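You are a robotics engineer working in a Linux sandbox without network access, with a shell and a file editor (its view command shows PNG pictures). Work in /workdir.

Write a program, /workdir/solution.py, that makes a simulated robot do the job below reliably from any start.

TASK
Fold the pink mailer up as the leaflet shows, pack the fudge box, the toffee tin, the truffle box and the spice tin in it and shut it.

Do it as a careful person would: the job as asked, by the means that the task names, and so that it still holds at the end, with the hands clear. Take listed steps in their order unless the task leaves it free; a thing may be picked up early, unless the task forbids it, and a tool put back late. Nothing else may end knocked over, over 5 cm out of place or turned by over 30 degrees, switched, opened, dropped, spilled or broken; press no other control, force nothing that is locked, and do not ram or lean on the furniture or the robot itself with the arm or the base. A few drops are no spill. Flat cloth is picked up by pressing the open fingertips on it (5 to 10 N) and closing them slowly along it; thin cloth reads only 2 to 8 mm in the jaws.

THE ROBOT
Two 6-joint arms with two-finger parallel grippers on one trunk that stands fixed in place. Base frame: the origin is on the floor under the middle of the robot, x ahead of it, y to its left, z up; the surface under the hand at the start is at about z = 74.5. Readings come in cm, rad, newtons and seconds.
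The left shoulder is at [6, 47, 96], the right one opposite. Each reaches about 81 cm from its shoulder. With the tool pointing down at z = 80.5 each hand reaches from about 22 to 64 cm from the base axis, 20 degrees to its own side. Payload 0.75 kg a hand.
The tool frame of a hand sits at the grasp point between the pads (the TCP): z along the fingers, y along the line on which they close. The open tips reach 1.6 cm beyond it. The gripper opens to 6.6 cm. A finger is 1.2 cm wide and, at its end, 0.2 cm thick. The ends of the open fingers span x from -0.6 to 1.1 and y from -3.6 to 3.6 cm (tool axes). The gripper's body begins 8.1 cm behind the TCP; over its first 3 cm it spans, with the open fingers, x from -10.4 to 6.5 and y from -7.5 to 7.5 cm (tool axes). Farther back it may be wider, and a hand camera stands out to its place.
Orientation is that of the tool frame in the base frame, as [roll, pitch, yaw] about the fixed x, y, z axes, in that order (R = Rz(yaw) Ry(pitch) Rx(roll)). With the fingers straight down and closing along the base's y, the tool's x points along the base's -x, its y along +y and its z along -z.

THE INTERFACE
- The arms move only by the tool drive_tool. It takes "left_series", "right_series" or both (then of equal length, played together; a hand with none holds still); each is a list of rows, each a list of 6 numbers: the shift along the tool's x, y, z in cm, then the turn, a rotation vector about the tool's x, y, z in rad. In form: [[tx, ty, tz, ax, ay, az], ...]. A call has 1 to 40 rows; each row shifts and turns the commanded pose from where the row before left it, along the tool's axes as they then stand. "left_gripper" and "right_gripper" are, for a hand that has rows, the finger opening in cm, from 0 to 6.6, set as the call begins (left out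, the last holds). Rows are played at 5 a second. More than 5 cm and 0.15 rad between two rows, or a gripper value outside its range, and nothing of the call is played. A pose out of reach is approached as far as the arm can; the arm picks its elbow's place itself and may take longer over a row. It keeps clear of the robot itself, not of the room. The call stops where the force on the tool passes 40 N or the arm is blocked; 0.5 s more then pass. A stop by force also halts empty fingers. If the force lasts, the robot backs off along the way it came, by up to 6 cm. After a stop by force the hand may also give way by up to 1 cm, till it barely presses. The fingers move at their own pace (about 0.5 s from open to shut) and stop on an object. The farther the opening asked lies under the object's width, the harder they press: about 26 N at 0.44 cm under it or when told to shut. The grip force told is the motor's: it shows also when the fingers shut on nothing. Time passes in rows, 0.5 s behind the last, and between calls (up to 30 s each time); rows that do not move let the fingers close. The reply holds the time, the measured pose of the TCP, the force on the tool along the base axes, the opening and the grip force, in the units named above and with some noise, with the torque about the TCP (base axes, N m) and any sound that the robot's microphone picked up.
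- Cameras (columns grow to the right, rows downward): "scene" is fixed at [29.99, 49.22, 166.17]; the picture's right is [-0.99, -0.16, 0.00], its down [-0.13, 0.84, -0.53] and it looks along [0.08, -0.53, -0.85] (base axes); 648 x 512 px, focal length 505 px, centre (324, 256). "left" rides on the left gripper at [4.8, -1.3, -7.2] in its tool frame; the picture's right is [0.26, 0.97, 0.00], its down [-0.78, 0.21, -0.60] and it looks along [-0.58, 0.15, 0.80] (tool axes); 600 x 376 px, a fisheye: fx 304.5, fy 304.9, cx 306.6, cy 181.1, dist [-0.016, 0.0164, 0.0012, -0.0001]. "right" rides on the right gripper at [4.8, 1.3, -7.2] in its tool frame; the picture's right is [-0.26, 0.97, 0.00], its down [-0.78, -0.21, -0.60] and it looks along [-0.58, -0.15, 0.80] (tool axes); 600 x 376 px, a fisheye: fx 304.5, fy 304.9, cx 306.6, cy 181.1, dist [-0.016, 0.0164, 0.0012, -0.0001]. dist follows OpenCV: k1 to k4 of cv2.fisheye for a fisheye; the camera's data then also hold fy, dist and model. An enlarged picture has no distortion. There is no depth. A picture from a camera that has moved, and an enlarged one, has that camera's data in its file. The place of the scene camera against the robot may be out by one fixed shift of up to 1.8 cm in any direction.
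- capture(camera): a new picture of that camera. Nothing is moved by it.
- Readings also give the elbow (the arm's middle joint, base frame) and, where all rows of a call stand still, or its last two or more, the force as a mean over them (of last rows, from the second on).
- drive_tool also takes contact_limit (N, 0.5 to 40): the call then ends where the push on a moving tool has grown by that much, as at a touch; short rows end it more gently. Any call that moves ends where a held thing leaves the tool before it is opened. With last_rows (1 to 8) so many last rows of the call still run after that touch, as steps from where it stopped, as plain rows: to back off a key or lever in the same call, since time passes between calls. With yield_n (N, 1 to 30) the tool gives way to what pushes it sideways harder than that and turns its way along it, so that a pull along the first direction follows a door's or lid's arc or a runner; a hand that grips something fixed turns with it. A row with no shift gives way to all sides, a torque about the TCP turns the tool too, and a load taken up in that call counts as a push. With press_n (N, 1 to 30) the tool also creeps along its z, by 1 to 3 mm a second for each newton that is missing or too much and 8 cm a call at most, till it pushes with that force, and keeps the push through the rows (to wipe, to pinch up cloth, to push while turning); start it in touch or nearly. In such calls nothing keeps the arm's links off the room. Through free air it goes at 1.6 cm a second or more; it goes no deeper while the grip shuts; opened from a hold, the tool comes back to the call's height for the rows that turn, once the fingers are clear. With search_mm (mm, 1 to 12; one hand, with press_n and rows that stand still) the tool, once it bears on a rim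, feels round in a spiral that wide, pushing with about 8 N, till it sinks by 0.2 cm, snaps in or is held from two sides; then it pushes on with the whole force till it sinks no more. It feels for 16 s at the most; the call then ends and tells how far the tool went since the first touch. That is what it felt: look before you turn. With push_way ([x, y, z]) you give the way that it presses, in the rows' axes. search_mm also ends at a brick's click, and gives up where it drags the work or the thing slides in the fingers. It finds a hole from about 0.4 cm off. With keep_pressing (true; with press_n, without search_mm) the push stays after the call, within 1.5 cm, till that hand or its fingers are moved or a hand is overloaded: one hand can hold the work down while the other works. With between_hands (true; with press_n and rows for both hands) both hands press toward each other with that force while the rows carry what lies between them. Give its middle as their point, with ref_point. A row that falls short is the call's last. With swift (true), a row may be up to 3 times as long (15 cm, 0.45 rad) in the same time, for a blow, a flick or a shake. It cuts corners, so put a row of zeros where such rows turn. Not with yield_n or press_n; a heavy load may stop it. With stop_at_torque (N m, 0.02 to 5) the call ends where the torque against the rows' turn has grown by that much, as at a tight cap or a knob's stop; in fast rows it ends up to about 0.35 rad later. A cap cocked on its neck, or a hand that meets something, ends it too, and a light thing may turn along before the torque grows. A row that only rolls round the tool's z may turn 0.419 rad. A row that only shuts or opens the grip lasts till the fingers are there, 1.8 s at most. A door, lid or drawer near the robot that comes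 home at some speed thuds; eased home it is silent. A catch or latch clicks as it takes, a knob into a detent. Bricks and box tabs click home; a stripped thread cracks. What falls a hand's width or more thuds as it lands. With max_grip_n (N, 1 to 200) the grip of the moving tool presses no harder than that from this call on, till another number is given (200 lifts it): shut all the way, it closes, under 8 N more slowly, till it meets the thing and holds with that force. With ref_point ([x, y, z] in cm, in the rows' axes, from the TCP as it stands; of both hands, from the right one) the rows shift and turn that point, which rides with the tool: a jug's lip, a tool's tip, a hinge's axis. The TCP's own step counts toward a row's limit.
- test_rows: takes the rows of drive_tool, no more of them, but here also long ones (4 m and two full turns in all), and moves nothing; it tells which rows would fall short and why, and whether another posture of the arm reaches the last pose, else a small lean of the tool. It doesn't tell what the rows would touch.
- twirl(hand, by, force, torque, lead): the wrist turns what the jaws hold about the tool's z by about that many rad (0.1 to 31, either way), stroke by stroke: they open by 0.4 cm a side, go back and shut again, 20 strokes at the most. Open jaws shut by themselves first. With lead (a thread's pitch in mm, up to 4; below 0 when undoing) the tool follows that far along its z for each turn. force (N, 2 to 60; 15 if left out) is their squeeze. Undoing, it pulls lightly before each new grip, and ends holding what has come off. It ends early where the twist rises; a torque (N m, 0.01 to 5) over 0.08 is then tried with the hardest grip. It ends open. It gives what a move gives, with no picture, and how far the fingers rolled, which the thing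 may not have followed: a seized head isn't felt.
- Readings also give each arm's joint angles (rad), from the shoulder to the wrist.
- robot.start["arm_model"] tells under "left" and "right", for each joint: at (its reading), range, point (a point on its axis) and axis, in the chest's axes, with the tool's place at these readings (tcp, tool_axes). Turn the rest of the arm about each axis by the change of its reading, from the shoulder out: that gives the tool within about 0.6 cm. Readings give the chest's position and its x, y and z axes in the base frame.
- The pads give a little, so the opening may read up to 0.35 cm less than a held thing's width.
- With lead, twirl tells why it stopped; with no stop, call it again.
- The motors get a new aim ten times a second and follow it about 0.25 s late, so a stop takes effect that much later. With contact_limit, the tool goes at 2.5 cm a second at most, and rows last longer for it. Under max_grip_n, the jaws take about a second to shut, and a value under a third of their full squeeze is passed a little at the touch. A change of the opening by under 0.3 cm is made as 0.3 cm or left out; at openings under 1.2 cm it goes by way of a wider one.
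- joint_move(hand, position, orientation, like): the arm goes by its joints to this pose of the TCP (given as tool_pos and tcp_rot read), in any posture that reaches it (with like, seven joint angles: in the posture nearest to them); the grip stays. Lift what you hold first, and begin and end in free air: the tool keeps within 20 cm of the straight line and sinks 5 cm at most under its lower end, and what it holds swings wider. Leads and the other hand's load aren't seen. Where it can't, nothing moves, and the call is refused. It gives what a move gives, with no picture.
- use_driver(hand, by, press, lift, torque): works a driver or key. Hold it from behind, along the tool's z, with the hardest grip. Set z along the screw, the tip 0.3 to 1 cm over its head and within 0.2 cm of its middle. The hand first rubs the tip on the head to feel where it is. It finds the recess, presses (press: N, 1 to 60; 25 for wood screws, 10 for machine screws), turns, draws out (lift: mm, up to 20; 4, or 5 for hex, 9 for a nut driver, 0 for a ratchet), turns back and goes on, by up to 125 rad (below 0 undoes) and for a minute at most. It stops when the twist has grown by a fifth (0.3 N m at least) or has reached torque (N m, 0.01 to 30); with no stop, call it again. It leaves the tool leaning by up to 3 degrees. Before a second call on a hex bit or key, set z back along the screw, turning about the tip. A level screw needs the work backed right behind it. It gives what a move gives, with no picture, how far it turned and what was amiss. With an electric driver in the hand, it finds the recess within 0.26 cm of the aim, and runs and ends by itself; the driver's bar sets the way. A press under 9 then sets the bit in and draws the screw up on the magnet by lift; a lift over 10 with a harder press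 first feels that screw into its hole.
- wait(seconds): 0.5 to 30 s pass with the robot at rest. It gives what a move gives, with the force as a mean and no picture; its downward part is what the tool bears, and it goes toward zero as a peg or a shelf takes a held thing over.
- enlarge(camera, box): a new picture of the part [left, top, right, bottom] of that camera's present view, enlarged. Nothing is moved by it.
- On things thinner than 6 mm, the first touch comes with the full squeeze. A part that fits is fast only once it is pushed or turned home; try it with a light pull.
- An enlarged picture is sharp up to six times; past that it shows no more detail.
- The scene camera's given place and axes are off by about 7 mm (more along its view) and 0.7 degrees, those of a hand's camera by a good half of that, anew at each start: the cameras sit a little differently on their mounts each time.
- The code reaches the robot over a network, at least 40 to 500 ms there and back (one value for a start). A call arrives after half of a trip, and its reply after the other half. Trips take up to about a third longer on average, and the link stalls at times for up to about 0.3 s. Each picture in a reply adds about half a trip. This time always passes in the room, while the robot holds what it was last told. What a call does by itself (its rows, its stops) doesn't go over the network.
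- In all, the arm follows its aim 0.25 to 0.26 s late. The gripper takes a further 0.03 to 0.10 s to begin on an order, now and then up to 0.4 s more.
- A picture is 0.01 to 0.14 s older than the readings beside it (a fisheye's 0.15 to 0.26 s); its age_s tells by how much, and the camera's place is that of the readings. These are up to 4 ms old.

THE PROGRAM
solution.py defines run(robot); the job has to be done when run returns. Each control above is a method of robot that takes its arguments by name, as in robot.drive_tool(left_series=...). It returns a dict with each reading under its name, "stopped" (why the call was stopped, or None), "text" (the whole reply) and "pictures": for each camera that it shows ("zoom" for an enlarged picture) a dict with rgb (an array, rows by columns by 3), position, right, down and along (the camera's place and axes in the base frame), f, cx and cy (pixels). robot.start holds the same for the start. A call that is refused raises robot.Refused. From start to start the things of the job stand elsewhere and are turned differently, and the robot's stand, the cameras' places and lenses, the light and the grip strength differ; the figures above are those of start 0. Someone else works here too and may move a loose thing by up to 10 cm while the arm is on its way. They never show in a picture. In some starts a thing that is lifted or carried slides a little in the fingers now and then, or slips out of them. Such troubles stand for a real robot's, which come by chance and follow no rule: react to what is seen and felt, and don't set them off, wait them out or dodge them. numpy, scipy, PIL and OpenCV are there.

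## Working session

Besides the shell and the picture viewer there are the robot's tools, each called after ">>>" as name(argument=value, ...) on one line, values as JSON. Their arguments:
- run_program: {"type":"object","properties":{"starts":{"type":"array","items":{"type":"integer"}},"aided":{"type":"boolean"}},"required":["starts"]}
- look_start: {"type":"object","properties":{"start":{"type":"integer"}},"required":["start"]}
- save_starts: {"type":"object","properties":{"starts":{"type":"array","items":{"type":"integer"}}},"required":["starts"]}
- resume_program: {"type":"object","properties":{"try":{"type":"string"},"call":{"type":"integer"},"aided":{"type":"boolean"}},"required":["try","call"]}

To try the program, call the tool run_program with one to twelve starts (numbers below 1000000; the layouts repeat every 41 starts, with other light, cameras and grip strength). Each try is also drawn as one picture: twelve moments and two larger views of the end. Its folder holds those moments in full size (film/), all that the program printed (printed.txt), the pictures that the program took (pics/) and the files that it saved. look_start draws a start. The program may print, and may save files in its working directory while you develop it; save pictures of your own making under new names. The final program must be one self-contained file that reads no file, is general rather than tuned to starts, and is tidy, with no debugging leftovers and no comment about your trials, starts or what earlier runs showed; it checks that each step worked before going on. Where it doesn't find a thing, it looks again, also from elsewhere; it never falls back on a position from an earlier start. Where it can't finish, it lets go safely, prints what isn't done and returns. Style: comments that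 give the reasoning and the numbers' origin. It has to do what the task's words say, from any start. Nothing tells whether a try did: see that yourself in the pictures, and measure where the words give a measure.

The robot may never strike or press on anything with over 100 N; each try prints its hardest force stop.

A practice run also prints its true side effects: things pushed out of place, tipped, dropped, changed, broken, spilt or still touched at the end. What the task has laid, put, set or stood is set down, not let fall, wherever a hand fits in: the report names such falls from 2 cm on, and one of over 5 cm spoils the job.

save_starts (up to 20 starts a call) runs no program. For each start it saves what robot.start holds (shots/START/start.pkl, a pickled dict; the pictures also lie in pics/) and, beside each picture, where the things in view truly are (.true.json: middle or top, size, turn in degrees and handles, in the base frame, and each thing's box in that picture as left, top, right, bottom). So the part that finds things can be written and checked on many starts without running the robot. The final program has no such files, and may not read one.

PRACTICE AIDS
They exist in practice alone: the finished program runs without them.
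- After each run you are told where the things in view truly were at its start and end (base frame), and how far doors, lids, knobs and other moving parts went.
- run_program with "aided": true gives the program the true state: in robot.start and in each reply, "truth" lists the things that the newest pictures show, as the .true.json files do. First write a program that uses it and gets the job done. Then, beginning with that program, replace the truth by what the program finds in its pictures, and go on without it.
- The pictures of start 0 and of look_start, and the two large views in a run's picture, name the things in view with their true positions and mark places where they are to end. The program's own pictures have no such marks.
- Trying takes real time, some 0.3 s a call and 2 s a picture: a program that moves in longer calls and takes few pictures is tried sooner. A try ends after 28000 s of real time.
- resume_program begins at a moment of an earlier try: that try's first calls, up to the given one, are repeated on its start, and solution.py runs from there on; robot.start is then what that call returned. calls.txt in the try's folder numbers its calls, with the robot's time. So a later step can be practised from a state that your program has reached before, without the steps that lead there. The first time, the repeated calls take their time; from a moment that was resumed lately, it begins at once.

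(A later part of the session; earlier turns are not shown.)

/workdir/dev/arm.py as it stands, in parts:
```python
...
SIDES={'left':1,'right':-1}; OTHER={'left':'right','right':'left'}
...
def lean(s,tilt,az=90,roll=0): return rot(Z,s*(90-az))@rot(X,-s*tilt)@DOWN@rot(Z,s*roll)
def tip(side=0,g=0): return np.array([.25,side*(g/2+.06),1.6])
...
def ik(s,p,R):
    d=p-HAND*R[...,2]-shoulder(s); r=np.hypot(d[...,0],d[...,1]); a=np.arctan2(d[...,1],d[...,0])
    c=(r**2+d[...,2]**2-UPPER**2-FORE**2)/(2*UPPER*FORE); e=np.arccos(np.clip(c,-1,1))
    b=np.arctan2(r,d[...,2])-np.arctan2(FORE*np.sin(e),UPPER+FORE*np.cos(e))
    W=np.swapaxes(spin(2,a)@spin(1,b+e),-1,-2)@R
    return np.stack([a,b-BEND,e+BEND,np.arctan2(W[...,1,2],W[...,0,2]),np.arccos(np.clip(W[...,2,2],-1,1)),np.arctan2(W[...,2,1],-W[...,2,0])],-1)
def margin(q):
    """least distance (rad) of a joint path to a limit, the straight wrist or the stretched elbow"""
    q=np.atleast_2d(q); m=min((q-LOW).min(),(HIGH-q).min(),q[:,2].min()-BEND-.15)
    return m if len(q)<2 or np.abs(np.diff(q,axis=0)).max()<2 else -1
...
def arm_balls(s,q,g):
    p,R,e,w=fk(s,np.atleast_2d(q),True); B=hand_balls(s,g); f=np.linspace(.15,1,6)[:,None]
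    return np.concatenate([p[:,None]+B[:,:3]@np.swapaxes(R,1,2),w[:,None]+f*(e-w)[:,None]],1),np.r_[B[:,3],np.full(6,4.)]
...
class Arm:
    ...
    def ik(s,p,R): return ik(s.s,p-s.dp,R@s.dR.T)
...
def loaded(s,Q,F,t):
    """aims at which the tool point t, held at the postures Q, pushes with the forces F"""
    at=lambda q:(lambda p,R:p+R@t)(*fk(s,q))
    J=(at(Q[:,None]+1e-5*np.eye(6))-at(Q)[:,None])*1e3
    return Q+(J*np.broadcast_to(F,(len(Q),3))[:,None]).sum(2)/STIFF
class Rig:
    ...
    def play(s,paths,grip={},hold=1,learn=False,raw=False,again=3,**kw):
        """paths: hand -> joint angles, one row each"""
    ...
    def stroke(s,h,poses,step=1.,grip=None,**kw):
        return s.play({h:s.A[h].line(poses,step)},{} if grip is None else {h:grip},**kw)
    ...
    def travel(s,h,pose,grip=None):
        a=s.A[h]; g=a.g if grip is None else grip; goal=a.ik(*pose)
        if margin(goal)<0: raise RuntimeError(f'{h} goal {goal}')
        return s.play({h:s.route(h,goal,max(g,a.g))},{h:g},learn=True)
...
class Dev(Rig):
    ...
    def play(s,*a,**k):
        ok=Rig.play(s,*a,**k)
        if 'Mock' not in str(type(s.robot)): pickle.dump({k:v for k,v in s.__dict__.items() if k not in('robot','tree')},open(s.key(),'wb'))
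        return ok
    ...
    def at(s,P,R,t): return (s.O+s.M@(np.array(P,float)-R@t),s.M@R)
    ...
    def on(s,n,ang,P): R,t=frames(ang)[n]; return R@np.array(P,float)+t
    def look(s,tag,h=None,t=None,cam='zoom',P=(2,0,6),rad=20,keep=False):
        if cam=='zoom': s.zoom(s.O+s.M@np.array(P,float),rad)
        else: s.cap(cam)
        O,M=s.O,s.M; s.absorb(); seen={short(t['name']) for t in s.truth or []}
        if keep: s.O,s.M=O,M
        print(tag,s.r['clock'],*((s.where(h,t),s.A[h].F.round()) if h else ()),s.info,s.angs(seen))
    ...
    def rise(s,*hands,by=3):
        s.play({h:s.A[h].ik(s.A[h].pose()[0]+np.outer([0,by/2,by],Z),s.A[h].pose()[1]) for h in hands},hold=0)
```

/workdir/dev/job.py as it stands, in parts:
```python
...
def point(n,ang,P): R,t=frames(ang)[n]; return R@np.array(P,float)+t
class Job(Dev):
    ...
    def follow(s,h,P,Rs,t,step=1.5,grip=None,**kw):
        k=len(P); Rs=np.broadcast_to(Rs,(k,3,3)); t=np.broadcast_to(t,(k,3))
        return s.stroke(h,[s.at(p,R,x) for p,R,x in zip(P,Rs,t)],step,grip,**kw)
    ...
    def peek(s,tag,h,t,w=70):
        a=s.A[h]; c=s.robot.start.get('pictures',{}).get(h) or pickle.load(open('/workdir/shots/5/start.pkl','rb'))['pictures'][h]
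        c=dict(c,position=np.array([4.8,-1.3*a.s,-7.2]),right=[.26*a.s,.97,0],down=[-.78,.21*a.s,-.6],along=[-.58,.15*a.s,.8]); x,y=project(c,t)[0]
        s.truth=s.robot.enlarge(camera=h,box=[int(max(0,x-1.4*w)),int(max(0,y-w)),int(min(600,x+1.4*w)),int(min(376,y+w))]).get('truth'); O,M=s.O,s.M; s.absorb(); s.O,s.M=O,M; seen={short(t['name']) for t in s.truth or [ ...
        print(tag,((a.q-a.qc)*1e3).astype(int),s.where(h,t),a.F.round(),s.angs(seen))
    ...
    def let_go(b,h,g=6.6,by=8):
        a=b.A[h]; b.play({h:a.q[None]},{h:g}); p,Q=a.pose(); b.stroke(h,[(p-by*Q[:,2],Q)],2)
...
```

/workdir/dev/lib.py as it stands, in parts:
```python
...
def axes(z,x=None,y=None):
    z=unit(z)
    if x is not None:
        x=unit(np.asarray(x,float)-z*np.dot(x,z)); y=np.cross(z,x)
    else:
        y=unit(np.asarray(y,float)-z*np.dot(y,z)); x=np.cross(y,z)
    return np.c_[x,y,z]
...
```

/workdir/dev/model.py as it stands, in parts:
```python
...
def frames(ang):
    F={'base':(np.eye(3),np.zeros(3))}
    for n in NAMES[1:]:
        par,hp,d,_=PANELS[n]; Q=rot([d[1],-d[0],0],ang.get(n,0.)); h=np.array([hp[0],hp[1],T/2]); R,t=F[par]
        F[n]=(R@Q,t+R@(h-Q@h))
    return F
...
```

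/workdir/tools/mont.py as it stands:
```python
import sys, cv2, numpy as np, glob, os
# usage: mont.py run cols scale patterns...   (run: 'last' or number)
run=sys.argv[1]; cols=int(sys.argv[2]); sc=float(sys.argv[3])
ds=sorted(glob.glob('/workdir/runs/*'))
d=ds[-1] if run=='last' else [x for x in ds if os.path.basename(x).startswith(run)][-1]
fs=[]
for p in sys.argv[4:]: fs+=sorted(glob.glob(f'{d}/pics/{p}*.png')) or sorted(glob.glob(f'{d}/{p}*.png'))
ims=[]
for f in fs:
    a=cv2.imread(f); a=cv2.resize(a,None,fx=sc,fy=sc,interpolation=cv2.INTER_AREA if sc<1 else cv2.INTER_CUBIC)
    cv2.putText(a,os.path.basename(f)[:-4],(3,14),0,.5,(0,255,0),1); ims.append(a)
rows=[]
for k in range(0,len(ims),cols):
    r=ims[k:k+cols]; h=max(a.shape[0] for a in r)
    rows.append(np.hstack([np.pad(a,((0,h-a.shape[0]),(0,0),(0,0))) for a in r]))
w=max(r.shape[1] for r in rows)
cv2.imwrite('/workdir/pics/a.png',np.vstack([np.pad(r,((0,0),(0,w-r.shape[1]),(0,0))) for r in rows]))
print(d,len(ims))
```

>>> resume_program(try="086_start5", call=321, aided=true)

```text
start 5: the program ran to its end; ended at 551 s after 29 calls; force stops 0; side effects: gift left side is still touched; gift left inner is still touched; picture: runs/089_start5/film.png
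truly, at the start (base frame, cm): pink mailer middle [33.4, -2.4, 74.6], turned -93.0 degrees; fudge box middle [41.5, 40.4, 76.3], turned 143.0 degrees; pink mailer inside top [33.8, -2.4, 74.8], turned -93.0 degrees; toffee tin middle [35.6, 33.6, 76.3], turned 132.0 degrees; truffle box middle [34.4, -45.9, 76.3], turned 6.0 degrees; spice tin middle [34.0, -36.9, 76.3], turned -5.0 degrees; pink mailer left outer wall middle [34.2, 9.8, 74.6], turned to -0.0 degrees (shut 90.0, open 0.0); pink mailer left wall top middle [34.4, 13.1, 74.6], turned to 0.0 degrees (shut 90.0, open 0.0); pink mailer left inner wall middle [34.6, 16.2, 74.6], turned to 0.0 degrees (shut 90.0, open 0.0); pink mailer left front ear middle [25.7, 9.6, 74.6], turned to -0.0 degrees (shut 90.0, open 0.0); pink mailer left back ear middle [42.5, 8.6, 74.6], turned to 0.0 degrees (shut 90.0, open 0.0); pink mailer right inner wall middle [32.3, -21.0, 74.6], turned to 0.0 degrees (shut 90.0, open 0.0); pink mailer right wall top middle [32.5, -17.8, 74.6], turned to 0.0 degrees (shut 90.0, open 0.0); pink mailer front wall middle [24.9, -1.9, 74.6], turned to 0.0 degrees (shut 90.0, open 0.0); pink mailer back wall middle [42.0, -2.9, 74.6], turned to -0.0 degrees (shut 90.0, open 0.0); pink mailer right outer wall middle [32.7, -14.6, 74.6], turned to -0.0 degrees (shut 90.0, open 0.0)
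truly, at the end (base frame, cm): pink mailer middle [40.4, -1.1, 74.7], turned -97.0 degrees; fudge box middle [41.5, 40.4, 76.3], turned 143.0 degrees; pink mailer inside top [40.8, -1.1, 74.8], turned -97.0 degrees; toffee tin middle [35.6, 33.6, 76.3], turned 132.0 degrees; truffle box middle [34.4, -45.9, 76.3], turned 6.0 degrees; spice tin middle [34.0, -36.9, 76.3], turned -5.0 degrees; pink mailer left wall top middle [41.4, 7.9, 80.5], turned to 93.7 degrees (shut 90.0, open 0.0); pink mailer left outer wall middle [41.5, 8.2, 77.6], turned to 89.6 degrees (shut 90.0, open 0.0); pink mailer left inner wall middle [41.4, 7.5, 77.6], turned to 86.8 degrees (shut 90.0, open 0.0); pink mailer right wall top middle [39.3, -10.1, 80.5], turned to 80.4 degrees (shut 90.0, open 0.0); pink mailer left back ear middle [44.6, 7.5, 77.5], turned to 89.5 degrees (shut 90.0, open 0.0); pink mailer right lid wing middle [44.0, -12.0, 86.0], turned to -0.6 degrees (shut 90.0, open 0.0); pink mailer right inner wall middle [39.3, -9.7, 77.7], turned to 98.8 degrees (shut 90.0, open 0.0); pink mailer right outer wall middle [39.2, -10.4, 77.6], turned to 89.6 degrees (shut 90.0, open 0.0); pink mailer right front ear middle [36.1, -9.6, 77.5], turned to 89.5 degrees (shut 90.0, open 0.0); pink mailer right back ear middle [42.4, -10.4, 77.5], turned to 89.5 degrees (shut 90.0, open 0.0)
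truly, parts that move: pink mailer left outer wall turns from 90 (shut) to 0 (open) degrees: -0 at the start, -0 to 90.3 on the way, 89.6 at the end; pink mailer left wall top turns from 90 (shut) to 0 (open) degrees: 0 at the start, 0 to 94 on the way, 93.7 at the end; pink mailer left inner wall turns from 90 (shut) to 0 (open) degrees: 0 at the start, 0 to 86.8 on the way, 86.8 at the end; pink mailer left front ear turns from 90 (shut) to 0 (open) degrees: -0 at the start, -0 to 89.8 on the way, 89.5 at the end; pink mailer left back ear turns from 90 (shut) to 0 (open) degrees: 0 at the start, 0 to 89.8 on the way, 89.5 at the end; pink mailer right inner wall turns from 90 (shut) to 0 (open) degrees: 0 at the start, 0 to 100.2 on the way, 98.8 at the end; pink mailer right wall top turns from 90 (shut) to 0 (open) degrees: 0 at the start, 0 to 98.1 on the way, 80.4 at the end; pink mailer front wall turns from 90 (shut) to 0 (open) degrees: 0 at the start, 0 to 89.3 on the way, 89.3 at the end
state 514.9 0.06
  thread [1.45 3.19 0.82 1.04]
[(180, 38), (180, 38), (180, 38), (180, 38), (180, 38), (180, 38), (180, 38), (180, 38), (180, 38), (180, 38), (180, 38), (180, 38), (180, 38), (180, 38), (180, 38), (180, 38), (180, 38)]
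9 [ -4 -19   7  -3   2   9] [ 1.7  -7.84  8.78] [ -5. -11.   6.] ROW=75 RWT=58 RIW=32 RBE=88 RFE=88
11 [ -7 -15   6   7  -3  -4] [ 1.66 -5.95  6.21] [-7. -9.  5.] ROW=89 RWT=69 RIW=35 RBE=89 RFE=90
13 [ -5 -13   5   3  -8  -2] [ 1.88 -5.47  3.54] [ -6. -12.   4.] ROW=88 RWT=91 RIW=48 RBE=89 RFE=89
14 [ -3 -16   4   2  -6  -3] [ 1.92 -6.22  3.11] [ -4. -11.   5.] ROW=89 RWT=98 RIW=53 RBE=89 RFE=89
15 [  0 -13  -1  13   8 -10] [ 1.86 -6.16  1.24] [-6. -9.  6.] ROW=89 RWT=98 RIW=62 RBE=89 RFE=89
   NOTE 535.9 ['heard: click, click', 'stopped in row 3 (right hand): the held thing left the tool; the commanded pose is now the measured one']
16 [  2  20 -10   4  -5  -6] [ 1.64 -8.28  1.08] [ 6. 12. -8.] ROW=90 RWT=80 RIW=100 RBE=90 RFE=90
16 [ 4 18 -7  3 -1 -6] [ 1.6  -8.36  1.16] [ 5.  9. -2.] ROW=90 RWT=80 RIW=100 RBE=90 RFE=90
0.84
16 [  1  12  -5  10   9 -11] [ 1.71 -8.59  1.1 ] [ 2.  4. -4.] ROW=90 RWT=80 RIW=99 RBE=90 RFE=90
off 542.8 [[40.2, -1.1, 74.7] yaw -7 tilt 0] ROW=90 RWT=80 RIW=99 RBE=90 RFE=90
10 [  2 -36 -16 -13  -1  -2] [-0.66 -8.96  6.56] [ 2.  9. 16.] ROW=90 RWT=80 RIW=99 RBE=90 RFE=90
20 [  4 -61 -30 -33   2   7] [-0.65 -8.96  6.54] [ 3. 10. 27.] ROW=90 RWT=80 RIW=99 RBE=90 RFE=90
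off 550.9 [[40.4, -1.1, 74.7] yaw -7 tilt 0] ROW=90 RWT=80 RIW=99 RBE=90 RFE=90
```

```bash
cd /workdir
tail -2 runs/089_start5/calls.txt
cat > /tmp/t.py <<'E'
import sys; sys.path.insert(0,'/workdir/dev')
from job import *
def wing(sd,om,lam,be,tl,f):
    F=frames({'BW':89,'LID':lam,'LR'[sd<0]+'WG':om})['LR'[sd<0]+'WG']
    z=-np.array([np.cos(np.radians(be)),sd*np.sin(np.radians(be)),0]); R=axes(z,y=f*Z); R=rot(np.cross(z,Z),tl)@R
    return F[0]@np.array([19.1,sd*10.95,.15])+F[1],F[0]@R
def flap(sd,ta,lam,be,f):
    F=frames({'BW':89,'LID':lam,'TF':ta})['TF']
    z=-np.array([np.sin(np.radians(be)),sd*np.cos(np.radians(be)),0]); R=axes(z,y=f*Z)
    return F[0]@np.array([25,sd*6.5,.15])+F[1],F[0]@R
def check(s,O,M,L):
    Q=np.array([ik(s,O+M@(P-R@tip()),M@R) for P,R in L]); B,r=arm_balls(s,Q,0)
    fixed=(np.minimum(B[...,2]-74.5,np.hypot(np.maximum(B[...,0]-18.3,0),np.maximum(B[...,2]-81.4,0)))-r).min()
    return round(margin(Q),2),round(fixed,1)
for yaw in(0,180):
  for x in(32,36,40,44):
    O=np.array([x,0,74.5]); M=rot(Z,yaw); s=1; sd=s if yaw==0 else -s
    print(yaw,x,'wing',[(be,f,*check(s,O,M,[wing(sd,o,10,be,o/10,f) for o in range(0,98,8)]+[wing(sd,97,l,be,10,f) for l in range(15,59,7)])) for be in(5,18) for f in(1,-1)])
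    print('     flap',[(be,f,*check(s,O,M,[flap(sd,t,45,be,f) for t in range(0,106,8)])) for be in(-20,0,20) for f in(1,-1)])
P,R=wing(1,97,30,10,10,1); print(P,R)
E
tools/py /tmp/t.py | sed 's/np.float64//g'
```

```text
349 550.9 s drive_tool
350 551.1 s enlarge
0 32 wing [(5, 1, -1, (-2.3)), (5, -1, (0.31), (-0.0)), (18, 1, -1, (-2.5)), (18, -1, (0.21), (-0.6))]
     flap [(-20, 1, (0.45), (3.2)), (-20, -1, (0.42), (4.3)), (0, 1, (0.55), (4.5)), (0, -1, (0.44), (-0.7)), (20, 1, (0.18), (0.5)), (20, -1, (0.16), (-2.5))]
0 36 wing [(5, 1, -1, (-2.3)), (5, -1, (0.33), (3.4)), (18, 1, -1, (-2.5)), (18, -1, (0.22), (2.1))]
     flap [(-20, 1, (0.41), (3.2)), (-20, -1, (0.33), (5.1)), (0, 1, (0.52), (5.1)), (0, -1, (0.36), (0.8)), (20, 1, (0.31), (2.0)), (20, -1, (0.29), (-2.4))]
0 40 wing [(5, 1, -1, (0.9)), (5, -1, (0.36), (6.7)), (18, 1, -1, (-0.3)), (18, -1, (0.23), (3.1))]
     flap [(-20, 1, (0.36), (3.2)), (-20, -1, (0.23), (5.1)), (0, 1, (0.48), (5.1)), (0, -1, (0.27), (0.8)), (20, 1, (0.3), (2.0)), (20, -1, (0.29), (-2.4))]
0 44 wing [(5, 1, -1, (3.1)), (5, -1, (0.39), (6.7)), (18, 1, -1, (-0.3)), (18, -1, (0.26), (3.8))]
     flap [(-20, 1, (0.3), (3.2)), (-20, -1, (0.12), (5.1)), (0, 1, (0.43), (5.1)), (0, -1, (0.18), (0.8)), (20, 1, (0.27), (2.0)), (20, -1, (0.22), (-2.4))]
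180 32 wing [(5, 1, (0.02), (6.2)), (5, -1, (-0.01), (3.1)), (18, 1, (-0.28), (4.0)), (18, -1, (-0.29), (-0.2))]
     flap [(-20, 1, (0.43), (5.1)), (-20, -1, (0.15), (3.2)), (0, 1, (0.48), (0.8)), (0, -1, (0.17), (5.1)), (20, 1, (0.24), (-2.4)), (20, -1, (0.15), (2.0))]
180 36 wing [(5, 1, (-0.21), (6.3)), (5, -1, (-0.22), (3.3)), (18, 1, (-0.28), (4.3)), (18, -1, (-0.28), (0.2))]
     flap [(-20, 1, (0.45), (5.1)), (-20, -1, (0.05), (3.2)), (0, 1, (0.44), (0.8)), (0, -1, (0.07), (5.1)), (20, 1, (0.19), (-2.4)), (20, -1, (0.05), (2.0))]
180 40 wing [(5, 1, (-0.21), (6.5)), (5, -1, (-0.21), (3.4)), (18, 1, (-0.27), (4.7)), (18, -1, (-0.28), (0.6))]
     flap [(-20, 1, (0.41), (5.1)), (-20, -1, (-0.06), (3.2)), (0, 1, (0.38), (0.8)), (0, -1, (-0.03), (5.1)), (20, 1, (0.13), (-2.4)), (20, -1, (-0.07), (2.0))]
180 44 wing [(5, 1, (-0.2), (6.6)), (5, -1, (-0.21), (3.6)), (18, 1, (-0.26), (5.0)), (18, -1, (-0.27), (0.9))]
     flap [(-20, 1, (0.36), (5.1)), (-20, -1, -1, (3.2)), (0, 1, (0.31), (0.8)), (0, -1, -1, (5.1)), (20, 1, (0.05), (-2.4)), (20, -1, -1, (2.0))]
[-0.36  7.81 11.3 ] [[ 0.77 -0.    0.64]
 [ 0.12 -0.98 -0.15]
 [ 0.63  0.19 -0.76]]
```

```bash
cd /workdir; cat >> dev/job.py <<'E'
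    def wing(b,sd,om,lam,be=10,tl=0,back=0,r=7.4,l=2.8):
        F=frames({'BW':89,'LID':lam,'LR'[sd<0]+'WG':om})['LR'[sd<0]+'WG']
        z=-np.array([np.cos(np.radians(be)),sd*np.sin(np.radians(be)),0]); R=rot(np.cross(z,Z),tl)@axes(z,y=-sd*Z)
        return b.at(F[0]@(np.array([11.5+r,sd*(8.15+l),.15])-back*z)+F[1],F[0]@R,tip())
    def wings(b):
        lam=b.ang['LID']; om={h:b.ang['LR'[s<0]+'WG'] for h,s in SIDES.items()}
        for h,s in SIDES.items(): b.travel(h,b.wing(s,om[h],lam,back=5),3)
        go=lambda f,xs,**k:b.play({h:b.A[h].ik(*map(np.array,zip(*[f(h,s,x) for x in xs]))) for h,s in SIDES.items()},**k)
        go(lambda h,s,x:b.wing(s,om[h],lam,back=x),(4,3,2,1,0)); b.play({h:a.qd[None] for h,a in b.A.items()},{h:0 for h in SIDES},hold=2)
        tell=lambda tag:b.look(f"{tag} {[a.open for a in b.A.values()]} {b.A['left'].F.round()}",'right',tip(),P=(2,0,9),rad=14,keep=True)
        tell('pinch'); go(lambda h,s,x:b.wing(s,om[h]+x*(97-om[h]),lam,tl=10*x*x),np.linspace(0,1,15)[1:]); tell('folded')
        go(lambda h,s,x:b.wing(s,97,x,tl=10),np.linspace(lam,35,7)[1:]); tell(35)
        go(lambda h,s,x:b.wing(s,97-(x-35)*.2,x,tl=10),np.linspace(35,58,7)[1:]); tell(58)
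        b.play({h:a.q[None] for h,a in b.A.items()},{h:1.5 for h in SIDES},hold=1); tell('open')
        go(lambda h,s,x:b.wing(s,92,52,tl=10,back=x),(1,3,5,8,11)); tell('off')
E
cat > solution.py <<'E'
import sys; sys.path.insert(0,'/workdir/dev')
from job import *
def run(robot):
    b=Job(robot); h='right'; a=b.A[h]; b.show='RWT RIW'.split(); t=tip()
    R=rot(Y,-22)@DOWN@rot(Z,-90)
    b.travel(h,b.at((-2.5,-8.5,9),R,t),0); b.follow(h,[(-2.5,-8.5,6.5)],R,t,.8)
    for F in(10,20):
        b.play({h:loaded(a.s,a.q[None],-F*Z,t)},hold=2); b.peek(f'{F}',h,t,200)
    b.rise(h); b.let_go('left',4); b.show='LID LWG RWG TF'.split(); b.look('off',P=(0,0,9),rad=14)
    b.travel('left',(np.array([33,27,100.]),DOWN));  b.travel('right',(np.array([33,-27,100.]),DOWN))
    b.wings()
E
tools/py tools/dry.py t550.9 2>&1 | tail -20 | cut -c1-200; grep -n "3]" /dev/null; tools/py - <<'E'
import sys; sys.path.insert(0,'/workdir/dev')
from job import *
for ro in (90,-90): print(ro,(rot(Y,-22)@DOWN@rot(Z,ro))[:,0])
E
```

```text
state 550.9 0.0
10 [ 0 23 12 -8 -8  0] [ -3.12 -11.31   1.42] [-1. -2. -7.] RWT=80 RIW=99
20 [ 0 24 11 -9 -7  1] [ -4.48 -14.21  -2.89] [-1. -2. -7.] RWT=80 RIW=99
off 563.3 [[40.3, -1.1, 74.7] yaw -7 tilt 0] LID=9? TF=-0? LWG=19? RWG=-1?
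pinch [0, 0] [-2.  2. -0.] 582.7 [  4.59 -11.37  11.79] [-1. -2. -7.] [[40.3, -1.1, 74.7] yaw -7 tilt 0] LID=9? TF=-0? LWG=19? RWG=-1?
folded [0, 0] [-2.  2. -0.] 586.5 [ 2.22 -8.18 11.65] [-1. -2. -7.] [[40.3, -1.1, 74.7] yaw -7 tilt 0] LID=9? TF=-0? LWG=19? RWG=-1?
35 [0, 0] [-2.  2. -0.] 588.7 [-0.64 -8.4   9.14] [-1. -2. -7.] [[40.3, -1.1, 74.7] yaw -7 tilt 0] LID=9? TF=-0? LWG=19? RWG=-1?
58 [0, 0] [-2.  2. -0.] 590.9 [-2.03 -8.58  6.3 ] [-1. -2. -7.] [[40.3, -1.1, 74.7] yaw -7 tilt 0] LID=9? TF=-0? LWG=19? RWG=-1?
open [1.5, 1.5] [-2.  2. -0.] 592.1 [-2.08 -9.16  4.88] [-1. -2. -7.] [[40.3, -1.1, 74.7] yaw -7 tilt 0] LID=9? TF=-0? LWG=19? RWG=-1?
off [1.5, 1.5] [-2.  2. -0.] 594.1 [-11.43  -8.2   13.45] [-1. -2. -7.] [[40.3, -1.1, 74.7] yaw -7 tilt 0] LID=9? TF=-0? LWG=19? RWG=-1?
dry ok 594.1
90 [-0.  1. -0.]
-90 [-0. -1. -0.]
```

```bash
cd /workdir; sed -i 's/rot(Z,-90)/rot(Z,90)/' solution.py; tools/py tools/dry.py t550.9 2>&1 | tail -1 | cut -c1-200
```

```text
dry ok 598.7
```

>>> resume_program(try="089_start5", call=350, aided=true)

```text
start 5: the program ran to its end; ended at 603 s after 28 calls; force stops 0; side effects: none; picture: runs/090_start5/film.png
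truly, at the start (base frame, cm): pink mailer middle [33.4, -2.4, 74.6], turned -93.0 degrees; fudge box middle [41.5, 40.4, 76.3], turned 143.0 degrees; pink mailer inside top [33.8, -2.4, 74.8], turned -93.0 degrees; toffee tin middle [35.6, 33.6, 76.3], turned 132.0 degrees; truffle box middle [34.4, -45.9, 76.3], turned 6.0 degrees; spice tin middle [34.0, -36.9, 76.3], turned -5.0 degrees; pink mailer left outer wall middle [34.2, 9.8, 74.6], turned to -0.0 degrees (shut 90.0, open 0.0); pink mailer left wall top middle [34.4, 13.1, 74.6], turned to 0.0 degrees (shut 90.0, open 0.0); pink mailer left inner wall middle [34.6, 16.2, 74.6], turned to 0.0 degrees (shut 90.0, open 0.0); pink mailer left front ear middle [25.7, 9.6, 74.6], turned to -0.0 degrees (shut 90.0, open 0.0); pink mailer left back ear middle [42.5, 8.6, 74.6], turned to 0.0 degrees (shut 90.0, open 0.0); pink mailer right inner wall middle [32.3, -21.0, 74.6], turned to 0.0 degrees (shut 90.0, open 0.0); pink mailer right wall top middle [32.5, -17.8, 74.6], turned to 0.0 degrees (shut 90.0, open 0.0); pink mailer front wall middle [24.9, -1.9, 74.6], turned to 0.0 degrees (shut 90.0, open 0.0); pink mailer back wall middle [42.0, -2.9, 74.6], turned to -0.0 degrees (shut 90.0, open 0.0); pink mailer right outer wall middle [32.7, -14.6, 74.6], turned to -0.0 degrees (shut 90.0, open 0.0)
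truly, at the end (base frame, cm): pink mailer middle [39.3, -1.5, 74.6], turned -85.0 degrees; fudge box middle [41.5, 40.4, 76.3], turned 143.0 degrees; pink mailer inside top [39.7, -1.4, 74.8], turned -85.0 degrees; toffee tin middle [35.6, 33.6, 76.3], turned 132.0 degrees; truffle box middle [34.4, -45.9, 76.3], turned 6.0 degrees; spice tin middle [34.0, -36.9, 76.3], turned -5.0 degrees; pink mailer left lid wing middle [39.4, 7.1, 84.1], turned to 82.2 degrees (shut 90.0, open 0.0); pink mailer tuck flap middle [37.7, -1.6, 92.0], turned to -0.4 degrees (shut 90.0, open 0.0); pink mailer left wall top middle [38.5, 7.5, 80.4], turned to 92.3 degrees (shut 90.0, open 0.0); pink mailer left front ear middle [35.3, 7.3, 77.4], turned to 89.5 degrees (shut 90.0, open 0.0); pink mailer front wall middle [33.6, -1.9, 77.5], turned to 89.4 degrees (shut 90.0, open 0.0); pink mailer right lid wing middle [40.8, -9.8, 84.1], turned to 82.3 degrees (shut 90.0, open 0.0); pink mailer right front ear middle [36.9, -10.7, 77.4], turned to 89.5 degrees (shut 90.0, open 0.0); pink mailer left outer wall middle [38.5, 7.9, 77.6], turned to 89.5 degrees (shut 90.0, open 0.0); pink mailer right wall top middle [40.0, -10.4, 80.4], turned to 91.8 degrees (shut 90.0, open 0.0); pink mailer left inner wall middle [38.5, 7.2, 77.6], turned to 87.0 degrees (shut 90.0, open 0.0)
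truly, parts that move: pink mailer left outer wall turns from 90 (shut) to 0 (open) degrees: -0 at the start, -0 to 90.3 on the way, 89.5 at the end; pink mailer left wall top turns from 90 (shut) to 0 (open) degrees: 0 at the start, 0 to 94 on the way, 92.3 at the end; pink mailer left inner wall turns from 90 (shut) to 0 (open) degrees: 0 at the start, 0 to 87 on the way, 87 at the end; pink mailer left front ear turns from 90 (shut) to 0 (open) degrees: -0 at the start, -0 to 89.8 on the way, 89.5 at the end; pink mailer left back ear turns from 90 (shut) to 0 (open) degrees: 0 at the start, 0 to 89.8 on the way, 89.5 at the end; pink mailer right inner wall turns from 90 (shut) to 0 (open) degrees: 0 at the start, 0 to 100.2 on the way, 87.5 at the end; pink mailer right wall top turns from 90 (shut) to 0 (open) degrees: 0 at the start, 0 to 98.1 on the way, 91.8 at the end; pink mailer front wall turns from 90 (shut) to 0 (open) degrees: 0 at the start, 0 to 89.4 on the way, 89.4 at the end
state 550.9 0.16
10 [  4 -34 -16  -8  -2   2] [-2.13 -8.89  6.35] [ 2.  5. 12.] RWT=81 RIW=98
20 [  3 -61 -26 -21  -7   0] [-2.14 -8.89  6.22] [ 7. 14. 24.] RWT=91 RIW=88
off 569.6 [[40.4, -1.0, 74.6] yaw -6 tilt 0] LID=9? TF=-0? LWG=19 RWG=-1
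pinch [0.2, 0.2] [ 2. -1.  6.] 589.6 [  4.8  -11.07  13.21] [3. 2. 6.] [[40.5, -1.2, 74.7] yaw -4 tilt 0] LID=10 TF=-0 LWG=15 RWG=1
folded [0.38, 0.35] [ 9. -7.  1.] 593.7 [ 2.35 -8.14 12.93] [2. 1. 9.] [[40.2, -1.6, 74.8] yaw -4 tilt 1] LID=11 TF=-0 LWG=92 RWG=99
35 [0.43, 0.29] [ 2. -1.  9.] 596.1 [-0.28 -7.97 10.76] [ 0. -1.  6.] [[40.5, -1.6, 74.6] yaw -2 tilt 0] LID=33 TF=-0 LWG=92 RWG=100
58 [0.43, 0.26] [ 0. -3. 11.] 598.6 [-1.67 -8.15  7.82] [ 1. -2.  4.] [[40.6, -1.6, 74.6] yaw -2 tilt 0] LID=33? TF=-0? LWG=88 RWG=92
open [1.54, 1.45] [-1.  3. -6.] 600.0 [-1.34 -8.27  7.86] [ 2.  7. -4.] [[39.3, -1.4, 74.6] yaw 5 tilt 0] LID=33? TF=-0? LWG=82 RWG=82
off [1.54, 1.45] [  4. -12.  -7.] 602.2 [-11.17  -7.81  13.65] [ 0.  2. -8.] [[39.3, -1.5, 74.6] yaw 5 tilt 0] LID=33? TF=-0 LWG=82 RWG=82
```

```bash
cd /workdir; ls runs/090_start5/pics/*.png | tail -7 | xargs -n1 basename | tr '\n' ' '; python3 tools/mont.py last 3 .66 $(ls runs/090_start5/pics/*.png | tail -6 | xargs -n1 basename | cut -c1-3); tail -16 runs/090_start5/calls.txt | tr '\n' ';'
```

```text
435_zoom.png 442_zoom.png 444_zoom.png 446_zoom.png 449_zoom.png 451_zoom.png 453_zoom.png /workdir/runs/090_start5 6
363 579.8 s drive_tool;364 582.9 s drive_tool;365 586.2 s drive_tool;366 588.1 s drive_tool;367 589.6 s drive_tool;368 589.9 s enlarge;369 593.7 s drive_tool;370 593.9 s enlarge;371 596.1 s drive_tool;372 596.4 s enlarge;373 598.6 s drive_tool;374 598.8 s enlarge;375 600.0 s drive_tool;376 600.1 s enlarge;377 602.2 s drive_tool;378 602.4 s enlarge;
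```

View /workdir/pics/a.png

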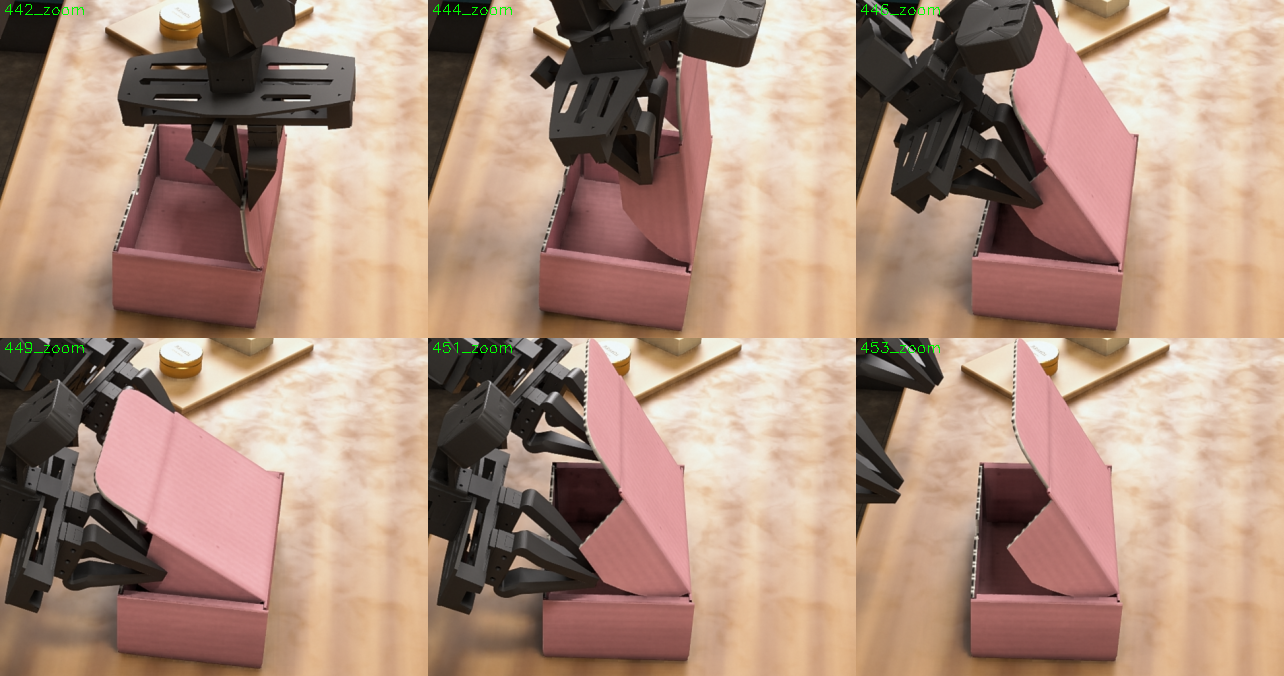

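```bash
cd /workdir
cat >> dev/job.py <<'E'
    def flap(b,sd,ta,lam,back=0,be=-10,d=3.,v=6.6):
        F=frames({'BW':89,'LID':lam,'TF':ta})['TF']
        z=-np.array([np.sin(np.radians(be)),sd*np.cos(np.radians(be)),0]); R=axes(z,y=sd*Z)
        return b.at(F[0]@(np.array([22.42+d,sd*v,.15])-back*z)+F[1],F[0]@R,tip())
E
cat > solution.py <<'E'
import sys; sys.path.insert(0,'/workdir/dev')
from job import *
def run(robot):
    b=Job(robot); h='right'; a=b.A[h]; s=a.s; b.show='LID LWG RWG TF'.split(); t=tip(); lam=33
    b.travel('left',(np.array([33,27,100.]),DOWN))
    b.travel(h,b.flap(s,0,lam,5),5); b.stroke(h,[b.flap(s,0,lam)],1.2); b.play({h:a.qd[None]},{h:0},hold=2)
    def tell(tag): b.peek(f'{tag} {a.open} {a.F.round()}',h,t,300); b.look(tag,P=(0,0,9),rad=14,keep=True)
    tell('pinch')
    for K in([(10,40),(30,45),(60,45)],[(85,45),(100,47)],[(108,50)],[(116,54)],[(116,62)],[(108,68)]):
        b.stroke(h,[b.flap(s,*k) for k in K],1.); tell(K[-1])
E
tools/py tools/dry.py t602.2 2>&1 | tail -3 | cut -c1-200
```

```text
(108, 68) 0 [ 0.  2. -8.] [ -9  17  -7 -18 -18  -1] [-4.91 -7.04  5.76] [ 0.  2. -8.] LID=33? TF=-0? LWG=82 RWG=82
(108, 68) 628.0 [[39.3, -1.4, 74.6] yaw 5 tilt 0] LID=33? TF=-0? LWG=82 RWG=82
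dry ok 628.0
```

>>> resume_program(try="090_start5", call=378, aided=true)

```text
start 5: the program ran to its end; ended at 635 s after 26 calls; force stops 0; side effects: none; picture: runs/091_start5/film.png
truly, at the start (base frame, cm): pink mailer middle [33.4, -2.4, 74.6], turned -93.0 degrees; fudge box middle [41.5, 40.4, 76.3], turned 143.0 degrees; pink mailer inside top [33.8, -2.4, 74.8], turned -93.0 degrees; toffee tin middle [35.6, 33.6, 76.3], turned 132.0 degrees; truffle box middle [34.4, -45.9, 76.3], turned 6.0 degrees; spice tin middle [34.0, -36.9, 76.3], turned -5.0 degrees; pink mailer left outer wall middle [34.2, 9.8, 74.6], turned to -0.0 degrees (shut 90.0, open 0.0); pink mailer left wall top middle [34.4, 13.1, 74.6], turned to 0.0 degrees (shut 90.0, open 0.0); pink mailer left inner wall middle [34.6, 16.2, 74.6], turned to 0.0 degrees (shut 90.0, open 0.0); pink mailer left front ear middle [25.7, 9.6, 74.6], turned to -0.0 degrees (shut 90.0, open 0.0); pink mailer left back ear middle [42.5, 8.6, 74.6], turned to 0.0 degrees (shut 90.0, open 0.0); pink mailer right inner wall middle [32.3, -21.0, 74.6], turned to 0.0 degrees (shut 90.0, open 0.0); pink mailer right wall top middle [32.5, -17.8, 74.6], turned to 0.0 degrees (shut 90.0, open 0.0); pink mailer front wall middle [24.9, -1.9, 74.6], turned to 0.0 degrees (shut 90.0, open 0.0); pink mailer back wall middle [42.0, -2.9, 74.6], turned to -0.0 degrees (shut 90.0, open 0.0); pink mailer right outer wall middle [32.7, -14.6, 74.6], turned to -0.0 degrees (shut 90.0, open 0.0)
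truly, at the end (base frame, cm): pink mailer middle [29.2, -1.5, 74.7], turned -26.0 degrees; fudge box middle [41.5, 40.4, 76.3], turned 143.0 degrees; pink mailer inside top [29.4, -1.2, 74.8], turned -26.0 degrees; toffee tin middle [35.6, 33.6, 76.3], turned 132.0 degrees; truffle box middle [34.4, -45.9, 76.3], turned 6.0 degrees; spice tin middle [34.0, -36.9, 76.3], turned -5.0 degrees; pink mailer right front ear middle [36.0, -8.3, 77.4], turned to 89.5 degrees (shut 90.0, open 0.0); pink mailer right wall top middle [37.4, -5.4, 80.4], turned to 95.1 degrees (shut 90.0, open 0.0); pink mailer right outer wall middle [37.7, -5.6, 77.6], turned to 89.5 degrees (shut 90.0, open 0.0); pink mailer right lid wing middle [38.5, -4.3, 84.7], turned to 52.2 degrees (shut 90.0, open 0.0); pink mailer right inner wall middle [37.0, -5.3, 77.5], turned to 84.4 degrees (shut 90.0, open 0.0); pink mailer right back ear middle [38.7, -2.6, 77.4], turned to 89.5 degrees (shut 90.0, open 0.0); pink mailer front wall middle [26.8, -6.7, 77.5], turned to 89.4 degrees (shut 90.0, open 0.0); pink mailer tuck flap middle [28.4, -3.3, 90.0], turned to 67.5 degrees (shut 90.0, open 0.0); pink mailer lid middle [30.6, 1.2, 85.4], turned to 25.6 degrees (shut 90.0, open 0.0); pink mailer back wall middle [31.7, 3.5, 77.6], turned to 91.2 degrees (shut 90.0, open 0.0)
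truly, parts that move: pink mailer left outer wall turns from 90 (shut) to 0 (open) degrees: -0 at the start, -0 to 89.6 on the way, 89.5 at the end; pink mailer left wall top turns from 90 (shut) to 0 (open) degrees: 0 at the start, 0 to 93.7 on the way, 92.3 at the end; pink mailer left inner wall turns from 90 (shut) to 0 (open) degrees: 0 at the start, 0 to 87 on the way, 87 at the end; pink mailer left front ear turns from 90 (shut) to 0 (open) degrees: -0 at the start, -0 to 89.5 on the way, 89.5 at the end; pink mailer left back ear turns from 90 (shut) to 0 (open) degrees: 0 at the start, 0 to 89.5 on the way, 89.5 at the end; pink mailer right inner wall turns from 90 (shut) to 0 (open) degrees: 0 at the start, 0 to 98.8 on the way, 84.4 at the end; pink mailer right wall top turns from 90 (shut) to 0 (open) degrees: 0 at the start, 0 to 96.6 on the way, 95.1 at the end; pink mailer front wall turns from 90 (shut) to 0 (open) degrees: 0 at the start, 0 to 89.4 on the way, 89.4 at the end
state 602.2 0.12
pinch 0.2 [-6. -4.  5.] [ 0 -9  0  1 10 12] [-1.55 -6.58 17.72] [-6. -4.  5.] LID=26 TF=4 LWG=82? RWG=76
pinch 617.8 [[39.4, -1.5, 74.6] yaw 4 tilt 0] LID=26 TF=4 LWG=82? RWG=76
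(60, 45) 0.2 [13.  2.  6.] [ -8  -5 -20  22  21   4] [-3.84 -6.66 14.8 ] [13.  2.  6.] LID=28 TF=75 LWG=82? RWG=71
(60, 45) 621.6 [[39.6, -1.6, 74.9] yaw 2 tilt 3] LID=28 TF=76 LWG=82? RWG=71
(100, 47) 0.64 [ 7. -2. 17.] [  0 -28  -8  15  27  88] [-3.41 -6.38 13.68] [ 7. -2. 17.] LID=28 TF=99 LWG=82? RWG=64
(100, 47) 624.6 [[36.9, -0.5, 75.2] yaw 17 tilt 3] LID=28 TF=100 LWG=82? RWG=64
(108, 50) 0.99 [ 0. -4. 29.] [  0 -49 -16  12  43 130] [-3.26 -6.22 13.56] [ 0. -4. 29.] LID=28 TF=102 LWG=82? RWG=62
(108, 50) 626.6 [[35.3, -0.2, 75.5] yaw 26 tilt 5] LID=28 TF=102 LWG=62 RWG=62
   NOTE 628.4 ['stopped in row 3 (right hand): the arm was blocked; the commanded pose is now the measured one']
(116, 54) 0.99 [-3. -3.  3.] [0 0 0 0 0 0] [-2.79 -6.28 13.43] [-3. -3.  3.] LID=28 TF=118 LWG=62? RWG=58
(116, 54) 628.4 [[33.2, 0.0, 76.7] yaw 39 tilt 11] LID=27 TF=118 LWG=61 RWG=58
   NOTE 631.4 ['stopped in row 7 (right hand): the held thing left the tool; the commanded pose is now the measured one']
(116, 62) 0.0 [  8.   5. -10.] [-1 22 -6  2 -3 -3] [-4.03 -6.67  8.03] [  8.   5. -10.] LID=26 TF=68 LWG=61? RWG=52
(116, 62) 632.6 [[29.2, -1.5, 74.7] yaw 64 tilt 0] LID=26 TF=68 LWG=61? RWG=52
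(108, 68) 0.0 [4. 2. 3.] [ -1 -16  -3   5  -5  -2] [-4.62 -6.68  7.16] [4. 2. 3.] LID=26 TF=68 LWG=61? RWG=52
(108, 68) 634.5 [[29.2, -1.5, 74.7] yaw 64 tilt 0] LID=26 TF=68 LWG=61? RWG=52
```

```bash
cd /workdir
cat > solution.py <<'E'
import sys; sys.path.insert(0,'/workdir/dev')
from job import *
def run(robot):
    b=Job(robot); h='right'; a=b.A[h]; s=a.s; b.show='LID LWG RWG TF'.split(); t=tip(); L=b.A['left']
    def tell(tag): b.peek(f'{tag} {a.open}',h,t,300); b.look(tag,P=(0,0,9),rad=14,keep=True)
    b.ang.update(LID=58)
    b.play({h:a.q[None]},{h:1.5}); b.stroke(h,[b.wing(s,92,56,tl=10,back=x) for x in(1,5)],1.5); tell('one')
    R=lean(s,25); on=lambda l,w:b.at(point('LID',{'BW':89,'LID':l},(20,3*s,-w)),R,t)
    b.travel(h,on(58,2.5),0); b.stroke(h,[on(58,.1)],1.)
    b.play({'left':L.q[None]},{'left':1.5}); b.stroke('left',[b.wing(1,92,56,tl=10,back=x) for x in(1,6)],1.5); tell('hand-over')
    b.stroke(h,[on(l,.1) for l in(68,78,90)],1.); tell('down'); b.stroke(h,[on(l,.1) for l in(75,60,45,38)],1.5); b.ang.update(LID=49); tell('up')
    b.travel('left',(np.array([33,27,100.]),DOWN)); lam=52
    b.travel(h,b.flap(s,0,lam-3,5),6); b.stroke(h,[b.flap(s,0,lam-3)],1.2); b.stroke(h,[b.flap(s,0,lam+2)],.6,grip=0,hold=2)
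    tell('pinch')
    for K in([(30,52),(60,50)],[(85,48),(100,48)],[(108,50)],[(114,54)],[(114,62)],[(108,68)]):
        b.stroke(h,[b.flap(s,*k) for k in K],1.); tell(K[-1])
E
tools/py tools/dry.py t598.6 2>&1 | tail -3 | cut -c1-200
```

```text
(108, 68) 0 [ -4 -18  -3  -9  -9  16] [-4.52 -6.72  7.36] [ 1. -2.  4.] LID=33 TF=-0 LWG=92 RWG=100
(108, 68) 638.4 [[40.5, -1.6, 74.6] yaw -2 tilt 0] LID=33 TF=-0 LWG=92 RWG=100
dry ok 638.4
```

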